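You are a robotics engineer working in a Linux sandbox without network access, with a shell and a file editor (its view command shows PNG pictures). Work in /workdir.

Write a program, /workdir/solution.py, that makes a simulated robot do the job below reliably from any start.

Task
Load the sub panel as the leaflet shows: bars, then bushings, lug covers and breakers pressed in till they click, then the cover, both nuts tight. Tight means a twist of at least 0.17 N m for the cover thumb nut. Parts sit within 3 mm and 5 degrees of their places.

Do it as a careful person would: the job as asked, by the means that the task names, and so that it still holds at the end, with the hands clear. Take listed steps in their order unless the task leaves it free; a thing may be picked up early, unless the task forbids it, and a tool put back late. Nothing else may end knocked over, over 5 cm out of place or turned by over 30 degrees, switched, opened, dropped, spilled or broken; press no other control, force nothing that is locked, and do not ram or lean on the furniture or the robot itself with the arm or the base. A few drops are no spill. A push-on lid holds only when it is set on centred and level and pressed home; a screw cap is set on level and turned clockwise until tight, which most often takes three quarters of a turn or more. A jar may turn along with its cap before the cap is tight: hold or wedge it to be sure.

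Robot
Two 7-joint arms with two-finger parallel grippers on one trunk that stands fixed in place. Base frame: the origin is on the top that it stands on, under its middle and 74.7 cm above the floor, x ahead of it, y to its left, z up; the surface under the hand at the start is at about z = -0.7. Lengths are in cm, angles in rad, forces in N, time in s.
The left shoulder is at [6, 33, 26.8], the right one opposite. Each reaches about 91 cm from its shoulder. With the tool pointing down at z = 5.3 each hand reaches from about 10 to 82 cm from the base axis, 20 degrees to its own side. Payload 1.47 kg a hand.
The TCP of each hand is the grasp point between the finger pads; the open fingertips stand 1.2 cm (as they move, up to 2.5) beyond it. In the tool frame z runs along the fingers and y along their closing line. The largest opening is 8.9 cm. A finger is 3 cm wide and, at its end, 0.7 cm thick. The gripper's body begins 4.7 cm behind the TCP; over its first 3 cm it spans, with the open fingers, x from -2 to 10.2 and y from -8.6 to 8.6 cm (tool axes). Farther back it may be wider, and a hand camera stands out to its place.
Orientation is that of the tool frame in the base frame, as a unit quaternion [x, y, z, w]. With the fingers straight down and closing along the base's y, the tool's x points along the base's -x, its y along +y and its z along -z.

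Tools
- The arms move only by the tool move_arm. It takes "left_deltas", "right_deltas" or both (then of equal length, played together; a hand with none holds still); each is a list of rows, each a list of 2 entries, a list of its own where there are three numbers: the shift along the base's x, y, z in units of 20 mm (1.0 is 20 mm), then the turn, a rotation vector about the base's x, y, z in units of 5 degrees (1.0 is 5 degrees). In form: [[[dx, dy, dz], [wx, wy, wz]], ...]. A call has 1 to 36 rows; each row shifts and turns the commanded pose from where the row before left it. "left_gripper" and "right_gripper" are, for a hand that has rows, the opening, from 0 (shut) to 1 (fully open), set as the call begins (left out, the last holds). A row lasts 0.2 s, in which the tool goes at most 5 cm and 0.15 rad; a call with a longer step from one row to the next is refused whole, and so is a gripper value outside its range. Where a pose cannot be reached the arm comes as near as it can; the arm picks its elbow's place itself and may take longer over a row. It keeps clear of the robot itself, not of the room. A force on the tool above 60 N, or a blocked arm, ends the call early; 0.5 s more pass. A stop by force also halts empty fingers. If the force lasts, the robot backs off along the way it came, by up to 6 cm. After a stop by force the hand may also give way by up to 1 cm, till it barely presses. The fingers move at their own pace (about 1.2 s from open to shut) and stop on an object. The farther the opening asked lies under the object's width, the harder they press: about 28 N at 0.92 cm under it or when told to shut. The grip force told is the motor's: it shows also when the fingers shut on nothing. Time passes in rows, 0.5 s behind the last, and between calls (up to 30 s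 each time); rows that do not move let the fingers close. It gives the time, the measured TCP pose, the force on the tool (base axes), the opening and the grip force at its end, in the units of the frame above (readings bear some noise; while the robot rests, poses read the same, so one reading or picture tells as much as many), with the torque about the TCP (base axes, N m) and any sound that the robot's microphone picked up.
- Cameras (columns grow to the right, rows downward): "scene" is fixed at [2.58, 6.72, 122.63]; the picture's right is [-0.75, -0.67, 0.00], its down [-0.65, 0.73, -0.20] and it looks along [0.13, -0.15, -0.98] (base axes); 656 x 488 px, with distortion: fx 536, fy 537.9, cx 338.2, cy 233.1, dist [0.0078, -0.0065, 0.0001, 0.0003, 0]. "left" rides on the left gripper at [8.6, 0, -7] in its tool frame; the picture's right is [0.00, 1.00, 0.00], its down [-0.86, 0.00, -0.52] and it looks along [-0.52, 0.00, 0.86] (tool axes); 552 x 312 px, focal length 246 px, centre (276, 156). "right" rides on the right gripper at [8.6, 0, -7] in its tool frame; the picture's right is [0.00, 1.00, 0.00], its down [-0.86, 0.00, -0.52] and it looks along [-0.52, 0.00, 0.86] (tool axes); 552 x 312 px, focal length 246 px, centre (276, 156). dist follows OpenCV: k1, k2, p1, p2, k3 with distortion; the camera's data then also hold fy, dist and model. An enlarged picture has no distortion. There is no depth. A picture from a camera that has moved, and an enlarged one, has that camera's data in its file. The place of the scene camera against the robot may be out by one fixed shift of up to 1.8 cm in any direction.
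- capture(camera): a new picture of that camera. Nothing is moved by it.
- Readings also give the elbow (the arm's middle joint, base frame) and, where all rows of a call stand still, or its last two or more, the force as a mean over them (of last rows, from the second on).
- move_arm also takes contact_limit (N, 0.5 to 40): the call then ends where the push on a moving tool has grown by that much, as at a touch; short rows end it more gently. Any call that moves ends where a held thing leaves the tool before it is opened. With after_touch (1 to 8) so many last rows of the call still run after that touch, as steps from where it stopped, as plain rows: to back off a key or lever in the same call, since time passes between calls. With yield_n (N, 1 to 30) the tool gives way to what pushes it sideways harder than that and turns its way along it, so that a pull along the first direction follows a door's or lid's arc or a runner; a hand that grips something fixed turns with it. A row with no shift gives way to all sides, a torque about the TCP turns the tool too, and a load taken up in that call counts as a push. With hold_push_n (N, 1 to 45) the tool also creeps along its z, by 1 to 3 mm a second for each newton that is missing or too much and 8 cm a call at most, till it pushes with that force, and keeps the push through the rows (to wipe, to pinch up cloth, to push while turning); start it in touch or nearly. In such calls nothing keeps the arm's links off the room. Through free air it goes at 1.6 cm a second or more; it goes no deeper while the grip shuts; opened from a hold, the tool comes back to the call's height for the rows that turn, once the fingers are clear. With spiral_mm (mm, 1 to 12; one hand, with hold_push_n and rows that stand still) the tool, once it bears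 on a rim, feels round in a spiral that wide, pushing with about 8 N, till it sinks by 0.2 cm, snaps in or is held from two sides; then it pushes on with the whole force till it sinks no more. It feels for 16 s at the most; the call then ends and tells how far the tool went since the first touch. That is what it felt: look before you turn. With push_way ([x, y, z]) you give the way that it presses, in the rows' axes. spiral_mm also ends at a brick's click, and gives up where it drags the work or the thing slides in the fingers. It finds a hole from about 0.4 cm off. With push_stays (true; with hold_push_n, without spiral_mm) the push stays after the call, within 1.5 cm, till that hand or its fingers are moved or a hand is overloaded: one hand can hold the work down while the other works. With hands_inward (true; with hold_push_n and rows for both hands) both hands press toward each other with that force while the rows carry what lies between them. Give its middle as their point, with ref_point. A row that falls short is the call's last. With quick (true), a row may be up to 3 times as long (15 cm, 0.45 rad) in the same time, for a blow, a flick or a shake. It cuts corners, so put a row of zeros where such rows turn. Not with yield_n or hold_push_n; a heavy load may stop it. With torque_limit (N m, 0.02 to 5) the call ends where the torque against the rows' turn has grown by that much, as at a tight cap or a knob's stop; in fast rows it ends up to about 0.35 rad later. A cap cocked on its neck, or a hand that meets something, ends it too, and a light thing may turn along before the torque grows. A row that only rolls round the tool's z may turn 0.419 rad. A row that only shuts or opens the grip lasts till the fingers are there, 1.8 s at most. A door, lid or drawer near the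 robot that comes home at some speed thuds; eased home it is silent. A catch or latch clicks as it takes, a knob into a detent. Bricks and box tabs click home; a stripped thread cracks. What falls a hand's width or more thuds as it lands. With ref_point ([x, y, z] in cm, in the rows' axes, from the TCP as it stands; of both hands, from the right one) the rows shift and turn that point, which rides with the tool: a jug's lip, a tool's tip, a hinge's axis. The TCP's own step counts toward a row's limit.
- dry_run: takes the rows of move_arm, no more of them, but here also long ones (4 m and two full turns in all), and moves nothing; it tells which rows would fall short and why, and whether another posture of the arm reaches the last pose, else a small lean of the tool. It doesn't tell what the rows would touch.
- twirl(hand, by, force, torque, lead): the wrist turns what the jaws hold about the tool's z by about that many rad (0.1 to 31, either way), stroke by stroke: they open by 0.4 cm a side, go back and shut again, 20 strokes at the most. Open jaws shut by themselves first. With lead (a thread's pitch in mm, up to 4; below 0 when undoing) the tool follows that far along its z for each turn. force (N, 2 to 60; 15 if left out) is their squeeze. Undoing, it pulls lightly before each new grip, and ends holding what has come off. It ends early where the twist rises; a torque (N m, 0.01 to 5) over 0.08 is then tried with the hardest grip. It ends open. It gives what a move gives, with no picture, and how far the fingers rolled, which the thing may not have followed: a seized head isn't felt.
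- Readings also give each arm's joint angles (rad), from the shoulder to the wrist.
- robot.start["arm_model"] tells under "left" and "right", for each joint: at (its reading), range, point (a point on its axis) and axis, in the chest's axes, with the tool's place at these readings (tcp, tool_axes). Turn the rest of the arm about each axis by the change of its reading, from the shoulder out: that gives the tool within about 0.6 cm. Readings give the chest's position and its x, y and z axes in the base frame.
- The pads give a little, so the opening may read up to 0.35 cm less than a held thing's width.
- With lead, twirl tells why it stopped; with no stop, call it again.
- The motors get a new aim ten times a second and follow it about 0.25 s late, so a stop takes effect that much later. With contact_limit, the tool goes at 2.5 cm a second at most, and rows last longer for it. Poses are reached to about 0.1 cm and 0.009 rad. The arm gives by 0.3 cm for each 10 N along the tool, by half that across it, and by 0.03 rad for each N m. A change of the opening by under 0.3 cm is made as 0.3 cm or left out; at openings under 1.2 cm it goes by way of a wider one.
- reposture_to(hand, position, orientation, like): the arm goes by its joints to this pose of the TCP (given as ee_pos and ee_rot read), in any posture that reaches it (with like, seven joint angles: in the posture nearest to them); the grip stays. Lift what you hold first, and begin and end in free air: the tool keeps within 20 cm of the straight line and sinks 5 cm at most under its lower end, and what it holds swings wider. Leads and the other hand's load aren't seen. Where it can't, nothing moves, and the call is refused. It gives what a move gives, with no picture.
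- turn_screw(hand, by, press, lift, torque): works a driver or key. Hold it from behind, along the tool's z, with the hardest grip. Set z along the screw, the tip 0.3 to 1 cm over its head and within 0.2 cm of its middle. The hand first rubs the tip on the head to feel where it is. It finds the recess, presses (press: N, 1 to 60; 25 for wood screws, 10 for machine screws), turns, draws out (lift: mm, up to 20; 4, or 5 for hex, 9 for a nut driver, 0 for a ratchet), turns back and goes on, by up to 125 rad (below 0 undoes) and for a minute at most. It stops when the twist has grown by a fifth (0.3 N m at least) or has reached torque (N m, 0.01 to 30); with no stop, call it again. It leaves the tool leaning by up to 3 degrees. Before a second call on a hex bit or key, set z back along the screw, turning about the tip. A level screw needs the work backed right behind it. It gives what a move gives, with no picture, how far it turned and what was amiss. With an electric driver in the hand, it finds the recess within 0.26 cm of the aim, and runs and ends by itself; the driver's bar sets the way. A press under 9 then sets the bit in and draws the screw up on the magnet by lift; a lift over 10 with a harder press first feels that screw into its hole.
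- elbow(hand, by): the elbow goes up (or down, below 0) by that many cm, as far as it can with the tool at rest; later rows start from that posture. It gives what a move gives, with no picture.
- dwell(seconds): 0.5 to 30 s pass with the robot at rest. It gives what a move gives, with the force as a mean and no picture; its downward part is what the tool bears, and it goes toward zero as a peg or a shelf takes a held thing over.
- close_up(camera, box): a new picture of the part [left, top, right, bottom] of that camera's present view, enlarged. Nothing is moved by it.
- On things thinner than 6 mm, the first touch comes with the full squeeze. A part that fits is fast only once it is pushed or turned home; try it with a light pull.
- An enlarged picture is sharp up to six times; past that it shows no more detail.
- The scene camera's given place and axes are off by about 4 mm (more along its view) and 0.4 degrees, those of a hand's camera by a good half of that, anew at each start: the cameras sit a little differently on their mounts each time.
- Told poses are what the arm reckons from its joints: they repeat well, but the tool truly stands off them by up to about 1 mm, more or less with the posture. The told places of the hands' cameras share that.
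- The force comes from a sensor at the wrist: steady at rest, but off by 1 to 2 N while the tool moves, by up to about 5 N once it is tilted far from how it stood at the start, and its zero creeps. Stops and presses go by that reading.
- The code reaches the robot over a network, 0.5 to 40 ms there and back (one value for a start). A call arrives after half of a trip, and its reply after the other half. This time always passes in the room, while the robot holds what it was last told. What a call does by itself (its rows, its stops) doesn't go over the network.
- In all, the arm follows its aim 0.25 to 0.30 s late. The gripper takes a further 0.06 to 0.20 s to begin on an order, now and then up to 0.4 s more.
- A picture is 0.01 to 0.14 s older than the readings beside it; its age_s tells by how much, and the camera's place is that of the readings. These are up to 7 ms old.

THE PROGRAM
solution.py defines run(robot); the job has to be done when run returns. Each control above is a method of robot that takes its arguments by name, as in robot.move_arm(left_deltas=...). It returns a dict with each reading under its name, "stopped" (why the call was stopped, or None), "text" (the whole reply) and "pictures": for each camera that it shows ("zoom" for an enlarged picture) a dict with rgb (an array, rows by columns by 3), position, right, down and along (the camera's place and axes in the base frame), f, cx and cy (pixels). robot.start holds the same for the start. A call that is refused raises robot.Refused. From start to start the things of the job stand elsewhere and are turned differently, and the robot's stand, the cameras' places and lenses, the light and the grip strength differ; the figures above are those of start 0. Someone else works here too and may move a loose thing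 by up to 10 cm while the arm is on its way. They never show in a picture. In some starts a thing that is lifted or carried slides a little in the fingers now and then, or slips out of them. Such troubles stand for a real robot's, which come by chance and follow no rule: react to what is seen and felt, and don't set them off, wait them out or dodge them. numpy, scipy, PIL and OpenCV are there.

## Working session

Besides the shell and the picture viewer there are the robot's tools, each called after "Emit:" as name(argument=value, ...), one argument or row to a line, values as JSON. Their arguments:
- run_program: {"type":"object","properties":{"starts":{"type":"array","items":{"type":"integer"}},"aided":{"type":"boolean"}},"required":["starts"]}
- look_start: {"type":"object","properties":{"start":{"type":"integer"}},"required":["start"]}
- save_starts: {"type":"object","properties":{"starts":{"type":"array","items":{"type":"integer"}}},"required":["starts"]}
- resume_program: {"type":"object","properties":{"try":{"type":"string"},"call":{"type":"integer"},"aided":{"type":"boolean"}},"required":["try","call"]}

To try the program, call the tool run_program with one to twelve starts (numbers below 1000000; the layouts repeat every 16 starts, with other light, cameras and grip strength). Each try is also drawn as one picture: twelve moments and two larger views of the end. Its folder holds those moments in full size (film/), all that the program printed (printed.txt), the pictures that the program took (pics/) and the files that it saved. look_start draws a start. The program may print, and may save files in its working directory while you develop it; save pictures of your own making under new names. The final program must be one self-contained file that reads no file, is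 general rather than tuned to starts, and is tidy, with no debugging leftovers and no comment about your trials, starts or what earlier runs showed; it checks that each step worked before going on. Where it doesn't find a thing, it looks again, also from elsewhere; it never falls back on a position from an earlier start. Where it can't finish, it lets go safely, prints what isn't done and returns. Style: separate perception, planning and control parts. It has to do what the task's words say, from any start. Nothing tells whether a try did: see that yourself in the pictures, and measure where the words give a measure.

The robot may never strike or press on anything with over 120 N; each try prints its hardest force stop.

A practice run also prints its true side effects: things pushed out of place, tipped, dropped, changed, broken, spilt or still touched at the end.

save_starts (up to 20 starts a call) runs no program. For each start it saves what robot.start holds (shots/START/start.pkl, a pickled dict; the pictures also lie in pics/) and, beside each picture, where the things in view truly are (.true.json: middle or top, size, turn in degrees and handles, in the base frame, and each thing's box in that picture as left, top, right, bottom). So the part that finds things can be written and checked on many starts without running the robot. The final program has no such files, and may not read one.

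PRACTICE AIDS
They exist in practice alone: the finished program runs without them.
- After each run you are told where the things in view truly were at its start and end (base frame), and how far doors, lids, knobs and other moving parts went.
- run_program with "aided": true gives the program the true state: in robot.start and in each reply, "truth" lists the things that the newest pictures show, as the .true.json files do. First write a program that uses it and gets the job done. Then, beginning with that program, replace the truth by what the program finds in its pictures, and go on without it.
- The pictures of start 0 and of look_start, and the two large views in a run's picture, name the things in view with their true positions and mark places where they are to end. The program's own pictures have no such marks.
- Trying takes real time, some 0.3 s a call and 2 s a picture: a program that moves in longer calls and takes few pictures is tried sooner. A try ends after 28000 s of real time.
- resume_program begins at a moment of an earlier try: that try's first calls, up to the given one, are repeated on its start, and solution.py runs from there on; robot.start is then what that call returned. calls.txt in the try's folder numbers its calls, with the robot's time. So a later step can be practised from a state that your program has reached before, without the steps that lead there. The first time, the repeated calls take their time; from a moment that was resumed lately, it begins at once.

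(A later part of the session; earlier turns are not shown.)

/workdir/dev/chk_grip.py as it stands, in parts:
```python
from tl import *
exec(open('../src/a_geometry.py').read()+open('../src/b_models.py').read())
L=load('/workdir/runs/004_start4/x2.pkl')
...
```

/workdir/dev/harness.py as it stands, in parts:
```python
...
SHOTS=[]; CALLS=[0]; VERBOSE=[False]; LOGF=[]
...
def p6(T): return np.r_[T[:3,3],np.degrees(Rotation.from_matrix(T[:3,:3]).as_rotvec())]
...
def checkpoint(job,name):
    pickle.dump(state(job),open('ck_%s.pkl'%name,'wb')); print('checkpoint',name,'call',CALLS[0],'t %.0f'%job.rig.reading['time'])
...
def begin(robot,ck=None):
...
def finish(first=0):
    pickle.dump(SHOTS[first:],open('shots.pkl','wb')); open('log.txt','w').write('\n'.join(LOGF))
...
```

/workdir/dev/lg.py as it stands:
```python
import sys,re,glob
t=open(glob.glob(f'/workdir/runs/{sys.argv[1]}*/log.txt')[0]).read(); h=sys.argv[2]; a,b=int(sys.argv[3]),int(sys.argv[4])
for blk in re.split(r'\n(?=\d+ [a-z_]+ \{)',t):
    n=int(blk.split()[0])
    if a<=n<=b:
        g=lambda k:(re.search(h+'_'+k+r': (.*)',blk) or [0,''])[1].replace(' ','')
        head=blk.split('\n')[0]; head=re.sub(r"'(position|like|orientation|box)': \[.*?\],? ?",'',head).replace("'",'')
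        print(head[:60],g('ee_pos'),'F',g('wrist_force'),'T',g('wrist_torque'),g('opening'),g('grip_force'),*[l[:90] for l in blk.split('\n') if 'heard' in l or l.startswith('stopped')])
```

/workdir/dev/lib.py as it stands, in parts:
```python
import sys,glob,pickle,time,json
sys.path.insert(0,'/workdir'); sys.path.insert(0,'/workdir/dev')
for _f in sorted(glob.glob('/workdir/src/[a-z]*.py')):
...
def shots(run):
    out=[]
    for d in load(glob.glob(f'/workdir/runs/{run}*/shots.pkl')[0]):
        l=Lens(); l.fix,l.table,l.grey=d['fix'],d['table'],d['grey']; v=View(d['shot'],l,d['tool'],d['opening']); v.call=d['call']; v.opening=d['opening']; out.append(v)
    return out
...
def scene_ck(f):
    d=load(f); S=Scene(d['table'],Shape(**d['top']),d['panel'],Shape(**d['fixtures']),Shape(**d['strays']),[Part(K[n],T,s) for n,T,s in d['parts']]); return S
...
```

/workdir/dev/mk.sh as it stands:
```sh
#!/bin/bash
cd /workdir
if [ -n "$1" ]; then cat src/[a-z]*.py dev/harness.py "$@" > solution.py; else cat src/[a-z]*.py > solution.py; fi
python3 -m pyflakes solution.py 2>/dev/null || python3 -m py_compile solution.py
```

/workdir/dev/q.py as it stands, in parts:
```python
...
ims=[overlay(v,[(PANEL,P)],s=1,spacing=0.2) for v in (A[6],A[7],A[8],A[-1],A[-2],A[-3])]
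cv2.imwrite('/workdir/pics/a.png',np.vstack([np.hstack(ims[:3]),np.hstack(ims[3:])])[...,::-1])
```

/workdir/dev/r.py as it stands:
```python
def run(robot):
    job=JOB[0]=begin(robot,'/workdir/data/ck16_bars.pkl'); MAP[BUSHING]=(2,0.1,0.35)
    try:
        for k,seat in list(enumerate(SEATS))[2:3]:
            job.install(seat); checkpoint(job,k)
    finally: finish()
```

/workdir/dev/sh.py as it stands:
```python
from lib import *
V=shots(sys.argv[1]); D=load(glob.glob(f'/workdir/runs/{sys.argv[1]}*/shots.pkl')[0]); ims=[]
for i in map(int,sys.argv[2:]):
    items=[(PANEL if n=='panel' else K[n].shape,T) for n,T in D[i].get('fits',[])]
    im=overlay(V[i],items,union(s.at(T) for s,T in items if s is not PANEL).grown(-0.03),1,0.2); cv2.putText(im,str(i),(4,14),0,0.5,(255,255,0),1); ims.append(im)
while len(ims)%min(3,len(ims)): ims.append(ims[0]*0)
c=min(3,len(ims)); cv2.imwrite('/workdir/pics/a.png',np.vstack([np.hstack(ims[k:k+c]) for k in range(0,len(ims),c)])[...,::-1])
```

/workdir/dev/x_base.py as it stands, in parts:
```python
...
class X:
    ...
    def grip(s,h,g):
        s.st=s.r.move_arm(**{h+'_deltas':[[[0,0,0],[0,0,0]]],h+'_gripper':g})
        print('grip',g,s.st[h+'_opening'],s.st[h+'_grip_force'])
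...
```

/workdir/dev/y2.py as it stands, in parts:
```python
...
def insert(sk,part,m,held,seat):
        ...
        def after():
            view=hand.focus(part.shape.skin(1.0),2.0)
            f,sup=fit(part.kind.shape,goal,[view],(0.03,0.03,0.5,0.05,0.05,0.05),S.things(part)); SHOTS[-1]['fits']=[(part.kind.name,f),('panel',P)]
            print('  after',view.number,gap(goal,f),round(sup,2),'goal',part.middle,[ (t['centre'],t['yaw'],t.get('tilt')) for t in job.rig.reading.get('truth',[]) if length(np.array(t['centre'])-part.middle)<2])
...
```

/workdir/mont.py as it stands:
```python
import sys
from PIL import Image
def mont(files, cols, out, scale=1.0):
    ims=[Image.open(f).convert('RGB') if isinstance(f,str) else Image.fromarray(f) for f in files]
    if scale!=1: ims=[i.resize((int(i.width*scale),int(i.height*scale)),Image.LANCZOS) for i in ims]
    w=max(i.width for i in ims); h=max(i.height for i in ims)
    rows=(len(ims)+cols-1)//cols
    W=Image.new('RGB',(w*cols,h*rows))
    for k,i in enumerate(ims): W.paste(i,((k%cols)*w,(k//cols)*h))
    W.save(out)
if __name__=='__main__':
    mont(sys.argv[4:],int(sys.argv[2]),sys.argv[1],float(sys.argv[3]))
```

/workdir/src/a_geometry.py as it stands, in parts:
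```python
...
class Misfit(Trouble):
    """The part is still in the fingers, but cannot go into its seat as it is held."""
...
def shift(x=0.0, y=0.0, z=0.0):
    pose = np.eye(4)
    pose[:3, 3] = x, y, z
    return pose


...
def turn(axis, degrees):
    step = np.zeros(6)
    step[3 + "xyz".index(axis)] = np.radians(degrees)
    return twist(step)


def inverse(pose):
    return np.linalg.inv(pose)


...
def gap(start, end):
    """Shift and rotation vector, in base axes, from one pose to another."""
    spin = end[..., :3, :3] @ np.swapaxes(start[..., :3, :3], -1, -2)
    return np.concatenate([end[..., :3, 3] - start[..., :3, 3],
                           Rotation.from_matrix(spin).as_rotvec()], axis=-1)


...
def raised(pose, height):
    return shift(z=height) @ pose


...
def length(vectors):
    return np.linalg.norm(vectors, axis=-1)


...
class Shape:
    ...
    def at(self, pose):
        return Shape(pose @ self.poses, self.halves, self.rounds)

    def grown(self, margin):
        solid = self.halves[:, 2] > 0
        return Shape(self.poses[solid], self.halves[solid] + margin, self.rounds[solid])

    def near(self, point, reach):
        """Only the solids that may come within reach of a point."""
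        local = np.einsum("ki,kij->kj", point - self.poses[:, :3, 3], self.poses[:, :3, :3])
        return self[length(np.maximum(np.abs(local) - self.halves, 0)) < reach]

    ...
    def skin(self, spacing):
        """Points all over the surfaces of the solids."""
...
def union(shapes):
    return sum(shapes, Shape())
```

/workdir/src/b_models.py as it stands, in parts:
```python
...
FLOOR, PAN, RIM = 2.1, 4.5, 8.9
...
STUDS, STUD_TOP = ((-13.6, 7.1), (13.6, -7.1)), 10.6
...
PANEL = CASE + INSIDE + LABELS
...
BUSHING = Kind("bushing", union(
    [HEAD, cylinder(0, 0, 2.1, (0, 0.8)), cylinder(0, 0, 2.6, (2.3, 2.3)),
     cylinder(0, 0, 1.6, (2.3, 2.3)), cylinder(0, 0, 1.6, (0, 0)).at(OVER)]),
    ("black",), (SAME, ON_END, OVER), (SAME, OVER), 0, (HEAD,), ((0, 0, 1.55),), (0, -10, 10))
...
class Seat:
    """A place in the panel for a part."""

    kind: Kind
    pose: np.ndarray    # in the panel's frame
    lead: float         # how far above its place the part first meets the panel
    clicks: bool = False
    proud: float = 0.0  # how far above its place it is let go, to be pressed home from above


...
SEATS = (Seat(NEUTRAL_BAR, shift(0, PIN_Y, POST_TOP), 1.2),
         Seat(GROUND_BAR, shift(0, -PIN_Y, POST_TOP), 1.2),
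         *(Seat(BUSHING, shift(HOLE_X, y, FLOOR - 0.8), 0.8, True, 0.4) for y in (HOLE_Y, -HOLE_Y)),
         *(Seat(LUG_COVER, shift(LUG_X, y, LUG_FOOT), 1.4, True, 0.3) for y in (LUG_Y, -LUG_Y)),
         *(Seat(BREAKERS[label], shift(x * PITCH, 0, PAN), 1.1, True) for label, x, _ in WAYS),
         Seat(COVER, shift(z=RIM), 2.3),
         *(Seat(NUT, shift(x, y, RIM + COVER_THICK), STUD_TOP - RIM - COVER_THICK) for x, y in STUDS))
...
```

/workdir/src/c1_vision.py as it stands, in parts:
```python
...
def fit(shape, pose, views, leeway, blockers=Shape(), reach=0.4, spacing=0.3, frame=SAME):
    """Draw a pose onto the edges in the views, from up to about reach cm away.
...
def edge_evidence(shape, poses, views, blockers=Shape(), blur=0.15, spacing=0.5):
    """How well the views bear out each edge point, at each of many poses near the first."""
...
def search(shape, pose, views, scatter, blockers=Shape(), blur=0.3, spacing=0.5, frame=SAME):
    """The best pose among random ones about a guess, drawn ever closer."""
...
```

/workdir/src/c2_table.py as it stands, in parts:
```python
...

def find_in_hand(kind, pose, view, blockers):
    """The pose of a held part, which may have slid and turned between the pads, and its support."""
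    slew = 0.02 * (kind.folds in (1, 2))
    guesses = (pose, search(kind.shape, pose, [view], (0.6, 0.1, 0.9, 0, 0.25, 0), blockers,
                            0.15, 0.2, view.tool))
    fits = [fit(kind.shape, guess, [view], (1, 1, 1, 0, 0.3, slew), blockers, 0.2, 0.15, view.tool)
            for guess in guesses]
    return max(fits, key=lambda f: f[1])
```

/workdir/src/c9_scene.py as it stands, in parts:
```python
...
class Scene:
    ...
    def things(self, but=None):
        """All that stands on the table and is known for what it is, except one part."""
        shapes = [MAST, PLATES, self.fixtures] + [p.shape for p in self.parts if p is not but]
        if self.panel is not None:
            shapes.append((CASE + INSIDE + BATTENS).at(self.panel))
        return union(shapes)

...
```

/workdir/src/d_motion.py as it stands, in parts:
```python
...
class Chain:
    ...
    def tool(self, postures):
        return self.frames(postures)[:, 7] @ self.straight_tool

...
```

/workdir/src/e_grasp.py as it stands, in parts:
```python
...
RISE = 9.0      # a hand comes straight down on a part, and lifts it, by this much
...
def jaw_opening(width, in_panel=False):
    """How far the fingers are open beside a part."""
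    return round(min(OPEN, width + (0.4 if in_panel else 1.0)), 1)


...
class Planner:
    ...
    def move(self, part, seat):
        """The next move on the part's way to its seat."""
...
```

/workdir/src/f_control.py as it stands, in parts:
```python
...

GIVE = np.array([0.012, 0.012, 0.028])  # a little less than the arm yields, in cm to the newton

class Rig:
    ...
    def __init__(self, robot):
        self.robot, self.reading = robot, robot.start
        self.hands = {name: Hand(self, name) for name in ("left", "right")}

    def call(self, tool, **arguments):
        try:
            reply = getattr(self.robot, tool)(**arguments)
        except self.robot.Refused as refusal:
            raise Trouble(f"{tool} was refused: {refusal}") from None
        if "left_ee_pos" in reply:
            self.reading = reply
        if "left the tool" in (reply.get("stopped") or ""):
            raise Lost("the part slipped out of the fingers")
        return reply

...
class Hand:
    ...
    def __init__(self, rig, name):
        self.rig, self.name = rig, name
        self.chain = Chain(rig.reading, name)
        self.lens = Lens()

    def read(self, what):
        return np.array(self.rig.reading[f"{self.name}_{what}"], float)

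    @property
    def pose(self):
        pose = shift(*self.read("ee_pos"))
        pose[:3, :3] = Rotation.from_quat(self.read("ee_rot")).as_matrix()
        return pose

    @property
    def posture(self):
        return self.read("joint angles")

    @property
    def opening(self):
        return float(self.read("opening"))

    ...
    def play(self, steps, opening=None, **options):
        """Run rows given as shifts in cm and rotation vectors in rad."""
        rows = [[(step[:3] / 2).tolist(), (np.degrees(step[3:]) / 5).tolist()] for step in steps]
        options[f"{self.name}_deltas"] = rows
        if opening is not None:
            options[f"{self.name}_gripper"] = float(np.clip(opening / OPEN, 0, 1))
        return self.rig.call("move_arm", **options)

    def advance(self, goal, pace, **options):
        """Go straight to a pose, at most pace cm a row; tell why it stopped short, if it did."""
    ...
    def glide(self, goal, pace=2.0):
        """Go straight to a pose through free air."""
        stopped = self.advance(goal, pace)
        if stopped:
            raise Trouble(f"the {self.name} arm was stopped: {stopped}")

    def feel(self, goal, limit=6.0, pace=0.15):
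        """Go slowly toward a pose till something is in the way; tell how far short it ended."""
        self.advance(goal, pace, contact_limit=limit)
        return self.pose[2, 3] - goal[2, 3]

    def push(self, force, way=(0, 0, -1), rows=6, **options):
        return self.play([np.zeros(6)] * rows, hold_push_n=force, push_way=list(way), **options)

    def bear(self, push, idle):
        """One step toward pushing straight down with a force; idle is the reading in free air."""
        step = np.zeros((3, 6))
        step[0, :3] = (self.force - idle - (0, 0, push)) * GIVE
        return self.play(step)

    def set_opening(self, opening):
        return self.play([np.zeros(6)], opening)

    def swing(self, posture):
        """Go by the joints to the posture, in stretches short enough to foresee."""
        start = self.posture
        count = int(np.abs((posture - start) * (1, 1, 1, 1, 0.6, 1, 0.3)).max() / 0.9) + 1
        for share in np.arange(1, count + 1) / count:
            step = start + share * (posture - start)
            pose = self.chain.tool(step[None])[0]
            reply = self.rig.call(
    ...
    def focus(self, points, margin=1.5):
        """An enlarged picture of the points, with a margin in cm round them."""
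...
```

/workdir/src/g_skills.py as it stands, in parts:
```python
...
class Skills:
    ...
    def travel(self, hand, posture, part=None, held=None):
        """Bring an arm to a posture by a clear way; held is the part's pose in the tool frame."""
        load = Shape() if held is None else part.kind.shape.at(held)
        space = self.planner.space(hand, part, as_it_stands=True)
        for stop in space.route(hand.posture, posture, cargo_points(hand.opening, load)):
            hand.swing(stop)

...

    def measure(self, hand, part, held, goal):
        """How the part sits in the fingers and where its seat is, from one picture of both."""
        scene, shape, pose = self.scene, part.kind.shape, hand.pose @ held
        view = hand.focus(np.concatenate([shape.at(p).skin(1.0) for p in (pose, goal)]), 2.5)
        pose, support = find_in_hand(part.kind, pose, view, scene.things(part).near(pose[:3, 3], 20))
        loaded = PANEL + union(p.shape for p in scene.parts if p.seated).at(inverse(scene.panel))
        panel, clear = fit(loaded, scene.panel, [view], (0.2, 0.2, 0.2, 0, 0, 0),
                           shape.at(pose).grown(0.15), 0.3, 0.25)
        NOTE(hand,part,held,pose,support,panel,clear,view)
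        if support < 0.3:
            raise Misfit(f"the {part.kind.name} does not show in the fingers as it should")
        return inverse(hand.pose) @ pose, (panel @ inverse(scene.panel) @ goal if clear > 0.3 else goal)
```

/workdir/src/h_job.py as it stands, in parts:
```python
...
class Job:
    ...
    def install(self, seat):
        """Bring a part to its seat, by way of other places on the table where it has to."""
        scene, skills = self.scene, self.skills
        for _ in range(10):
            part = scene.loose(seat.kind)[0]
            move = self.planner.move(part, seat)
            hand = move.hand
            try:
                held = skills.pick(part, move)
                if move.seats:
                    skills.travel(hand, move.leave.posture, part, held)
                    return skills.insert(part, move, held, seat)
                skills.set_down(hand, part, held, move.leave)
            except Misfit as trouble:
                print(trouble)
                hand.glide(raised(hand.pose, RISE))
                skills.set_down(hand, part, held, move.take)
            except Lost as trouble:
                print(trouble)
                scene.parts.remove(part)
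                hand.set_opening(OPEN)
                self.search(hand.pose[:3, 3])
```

Emit:
resume_program(
  try="023_start16",
  call=140,
  aided=true,
)

```text
start 16: the program ran to its end; ended at 414 s after 209 calls; force stops 0; side effects: none; picture: runs/024_start16/film.png
truly, at the start (base frame, cm): silver neutral bar middle [40.3, -51.8, 0.1], turned -90.0 degrees; copper ground bar middle [44.2, -18.8, 0.1], turned -120.0 degrees; gray panel cover middle [46.5, 40.3, 2.0], turned 97.0 degrees; black double breaker middle [17.4, -26.0, 1.8], turned -105.0 degrees; black single breaker middle [34.5, -36.9, 0.6], turned 126.0 degrees; gray double breaker middle [43.7, 1.6, 1.8], turned -25.0 degrees; white single breaker middle [32.6, -49.4, 0.6], turned 158.0 degrees; black single breaker middle [56.9, -32.6, 0.6], turned -87.0 degrees; black cable bushing middle [15.5, 16.5, 0.5], turned -164.0 degrees; yellow lug cover middle [26.6, 14.6, 0.4], turned -109.0 degrees; cover thumb nut middle [34.6, 14.2, 0.1], turned -70.0 degrees; black cable bushing middle [15.1, -5.7, 0.5], turned -180.0 degrees; yellow lug cover middle [39.8, 16.9, 0.4], turned 157.0 degrees; cover thumb nut middle [25.5, 20.1, 0.1], turned -80.0 degrees; leaflet middle [63.5, -1.4, 12.6], turned -90.0 degrees
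truly, at the end (base frame, cm): copper ground bar middle [22.2, -2.8, 4.6], turned -90.0 degrees; gray panel cover middle [46.5, 40.3, 2.0], turned 97.0 degrees; black double breaker middle [17.4, -26.0, 1.8], turned -105.0 degrees; gray single breaker middle [11.5, -45.5, 0.6], turned 102.0 degrees; black single breaker middle [34.5, -36.9, 0.6], turned 126.0 degrees; gray double breaker middle [43.7, 1.6, 1.8], turned -25.0 degrees; white single breaker middle [32.6, -49.4, 0.6], turned 158.0 degrees; black single breaker middle [56.9, -32.6, 0.6], turned -87.0 degrees; black cable bushing middle [15.5, 16.5, 0.5], turned -164.0 degrees; cover thumb nut middle [34.6, 14.2, 0.1], turned -70.0 degrees; black cable bushing middle [31.5, -15.5, 1.8], turned -73.0 degrees; yellow lug cover middle [39.8, 16.9, 0.4], turned 157.0 degrees; leaflet middle [63.5, -1.4, 12.6], turned -90.0 degrees
bushing left [ 12.6    3.     5.72   0.   180.     0.  ]
  inhand [ 0.68 -0.07 -0.69 -4.72 -0.  ] 0.35 panel [ 0.15 -0.05  0.14] 0.67 shot 2
map (rows v, cols u)
[[2.1  1.02 1.   1.01 1.04]
 [1.   1.01 1.03 1.02 1.02]
 [1.02 1.01 0.99 1.03 1.02]
 [1.01 1.03 0.99 1.03 1.01]
 [1.02 1.03 1.01 1.03 1.02]]
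centre [0.01 0.01]
  inhand [ -0.79   0.07   0.19 -10.11   0.  ] 0.64 panel [ 0.13 -0.02  0.09] 0.6 shot 3
    feel at [0.05 0.21 1.  ] F [-0.9  3.4  0.7] T [-0.04 -0.02  0.03] [] the force on the tool changed by as much
missed
bushing left [ 12.6    3.     5.72   0.   180.     0.  ]
  inhand [-0.04  0.01 -0.06  0.31 -0.  ] 0.48 panel [ 0.11 -0.04  0.1 ] 0.69 shot 6
map (rows v, cols u)
[[0.77 0.71 0.71 0.76 0.73]
 [0.75 0.63 0.45 0.33 0.64]
 [0.74 0.61 0.47 0.55 0.71]
 [0.73 0.57 0.24 0.32 0.57]
 [0.75 0.51 0.58 0.64 0.69]]
centre [0.04 0.04]
  inhand [ 0.09 -0.   -0.08  0.31 -0.  ] 0.51 panel [ 0.11 -0.04  0.11] 0.62 shot 7
    feel at [0.03 0.02 0.05] F [-0.4 -1.2  0.8] T [-0.06  0.04  0.  ] []  the force on the tool changed by as muc
    6 at [0.03 0.04 0.04] F [-0.4 -2.1  2.1] T [-0.12  0.08 -0.01] [] 
    12 at [ 0.06 -0.03  0.03] F [-1.4  0.9  7.8] T [-0.03  0.12  0.  ] [] 
    18 at [ 0.05 -0.06  0.03] F [-3.6  2.9 13.2] T [0.01 0.14 0.  ] [] 
    24 at [ 0.01 -0.   -0.06] F [-4.4  5.3 18.1] T [0.15 0.21 0.04] ['heard: snap'] 
    10 at [ 0.   -0.   -0.05] F [-2.2  2.2 13.5] T [0.09 0.22 0.03] [] 
    0 at [ 0.   -0.   -0.06] F [ 0.6 -3.4  4.5] T [-0.05  0.25  0.  ] [] 
    -4 at [ 0.   -0.01 -0.05] F [ 1.4 -3.5  1.3] T [-0.11  0.2   0.03] [] 
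    0 at [ 0.01  0.   -0.05] F [ 1.9 -4.4 -0.4] T [-0.13  0.15  0.02] [] 
  after 8 goal [ 31.43 -15.47   1.69] [([31.5, -15.5, 1.8], -73.0, 0)]
checkpoint 2 call 349 t 414
```

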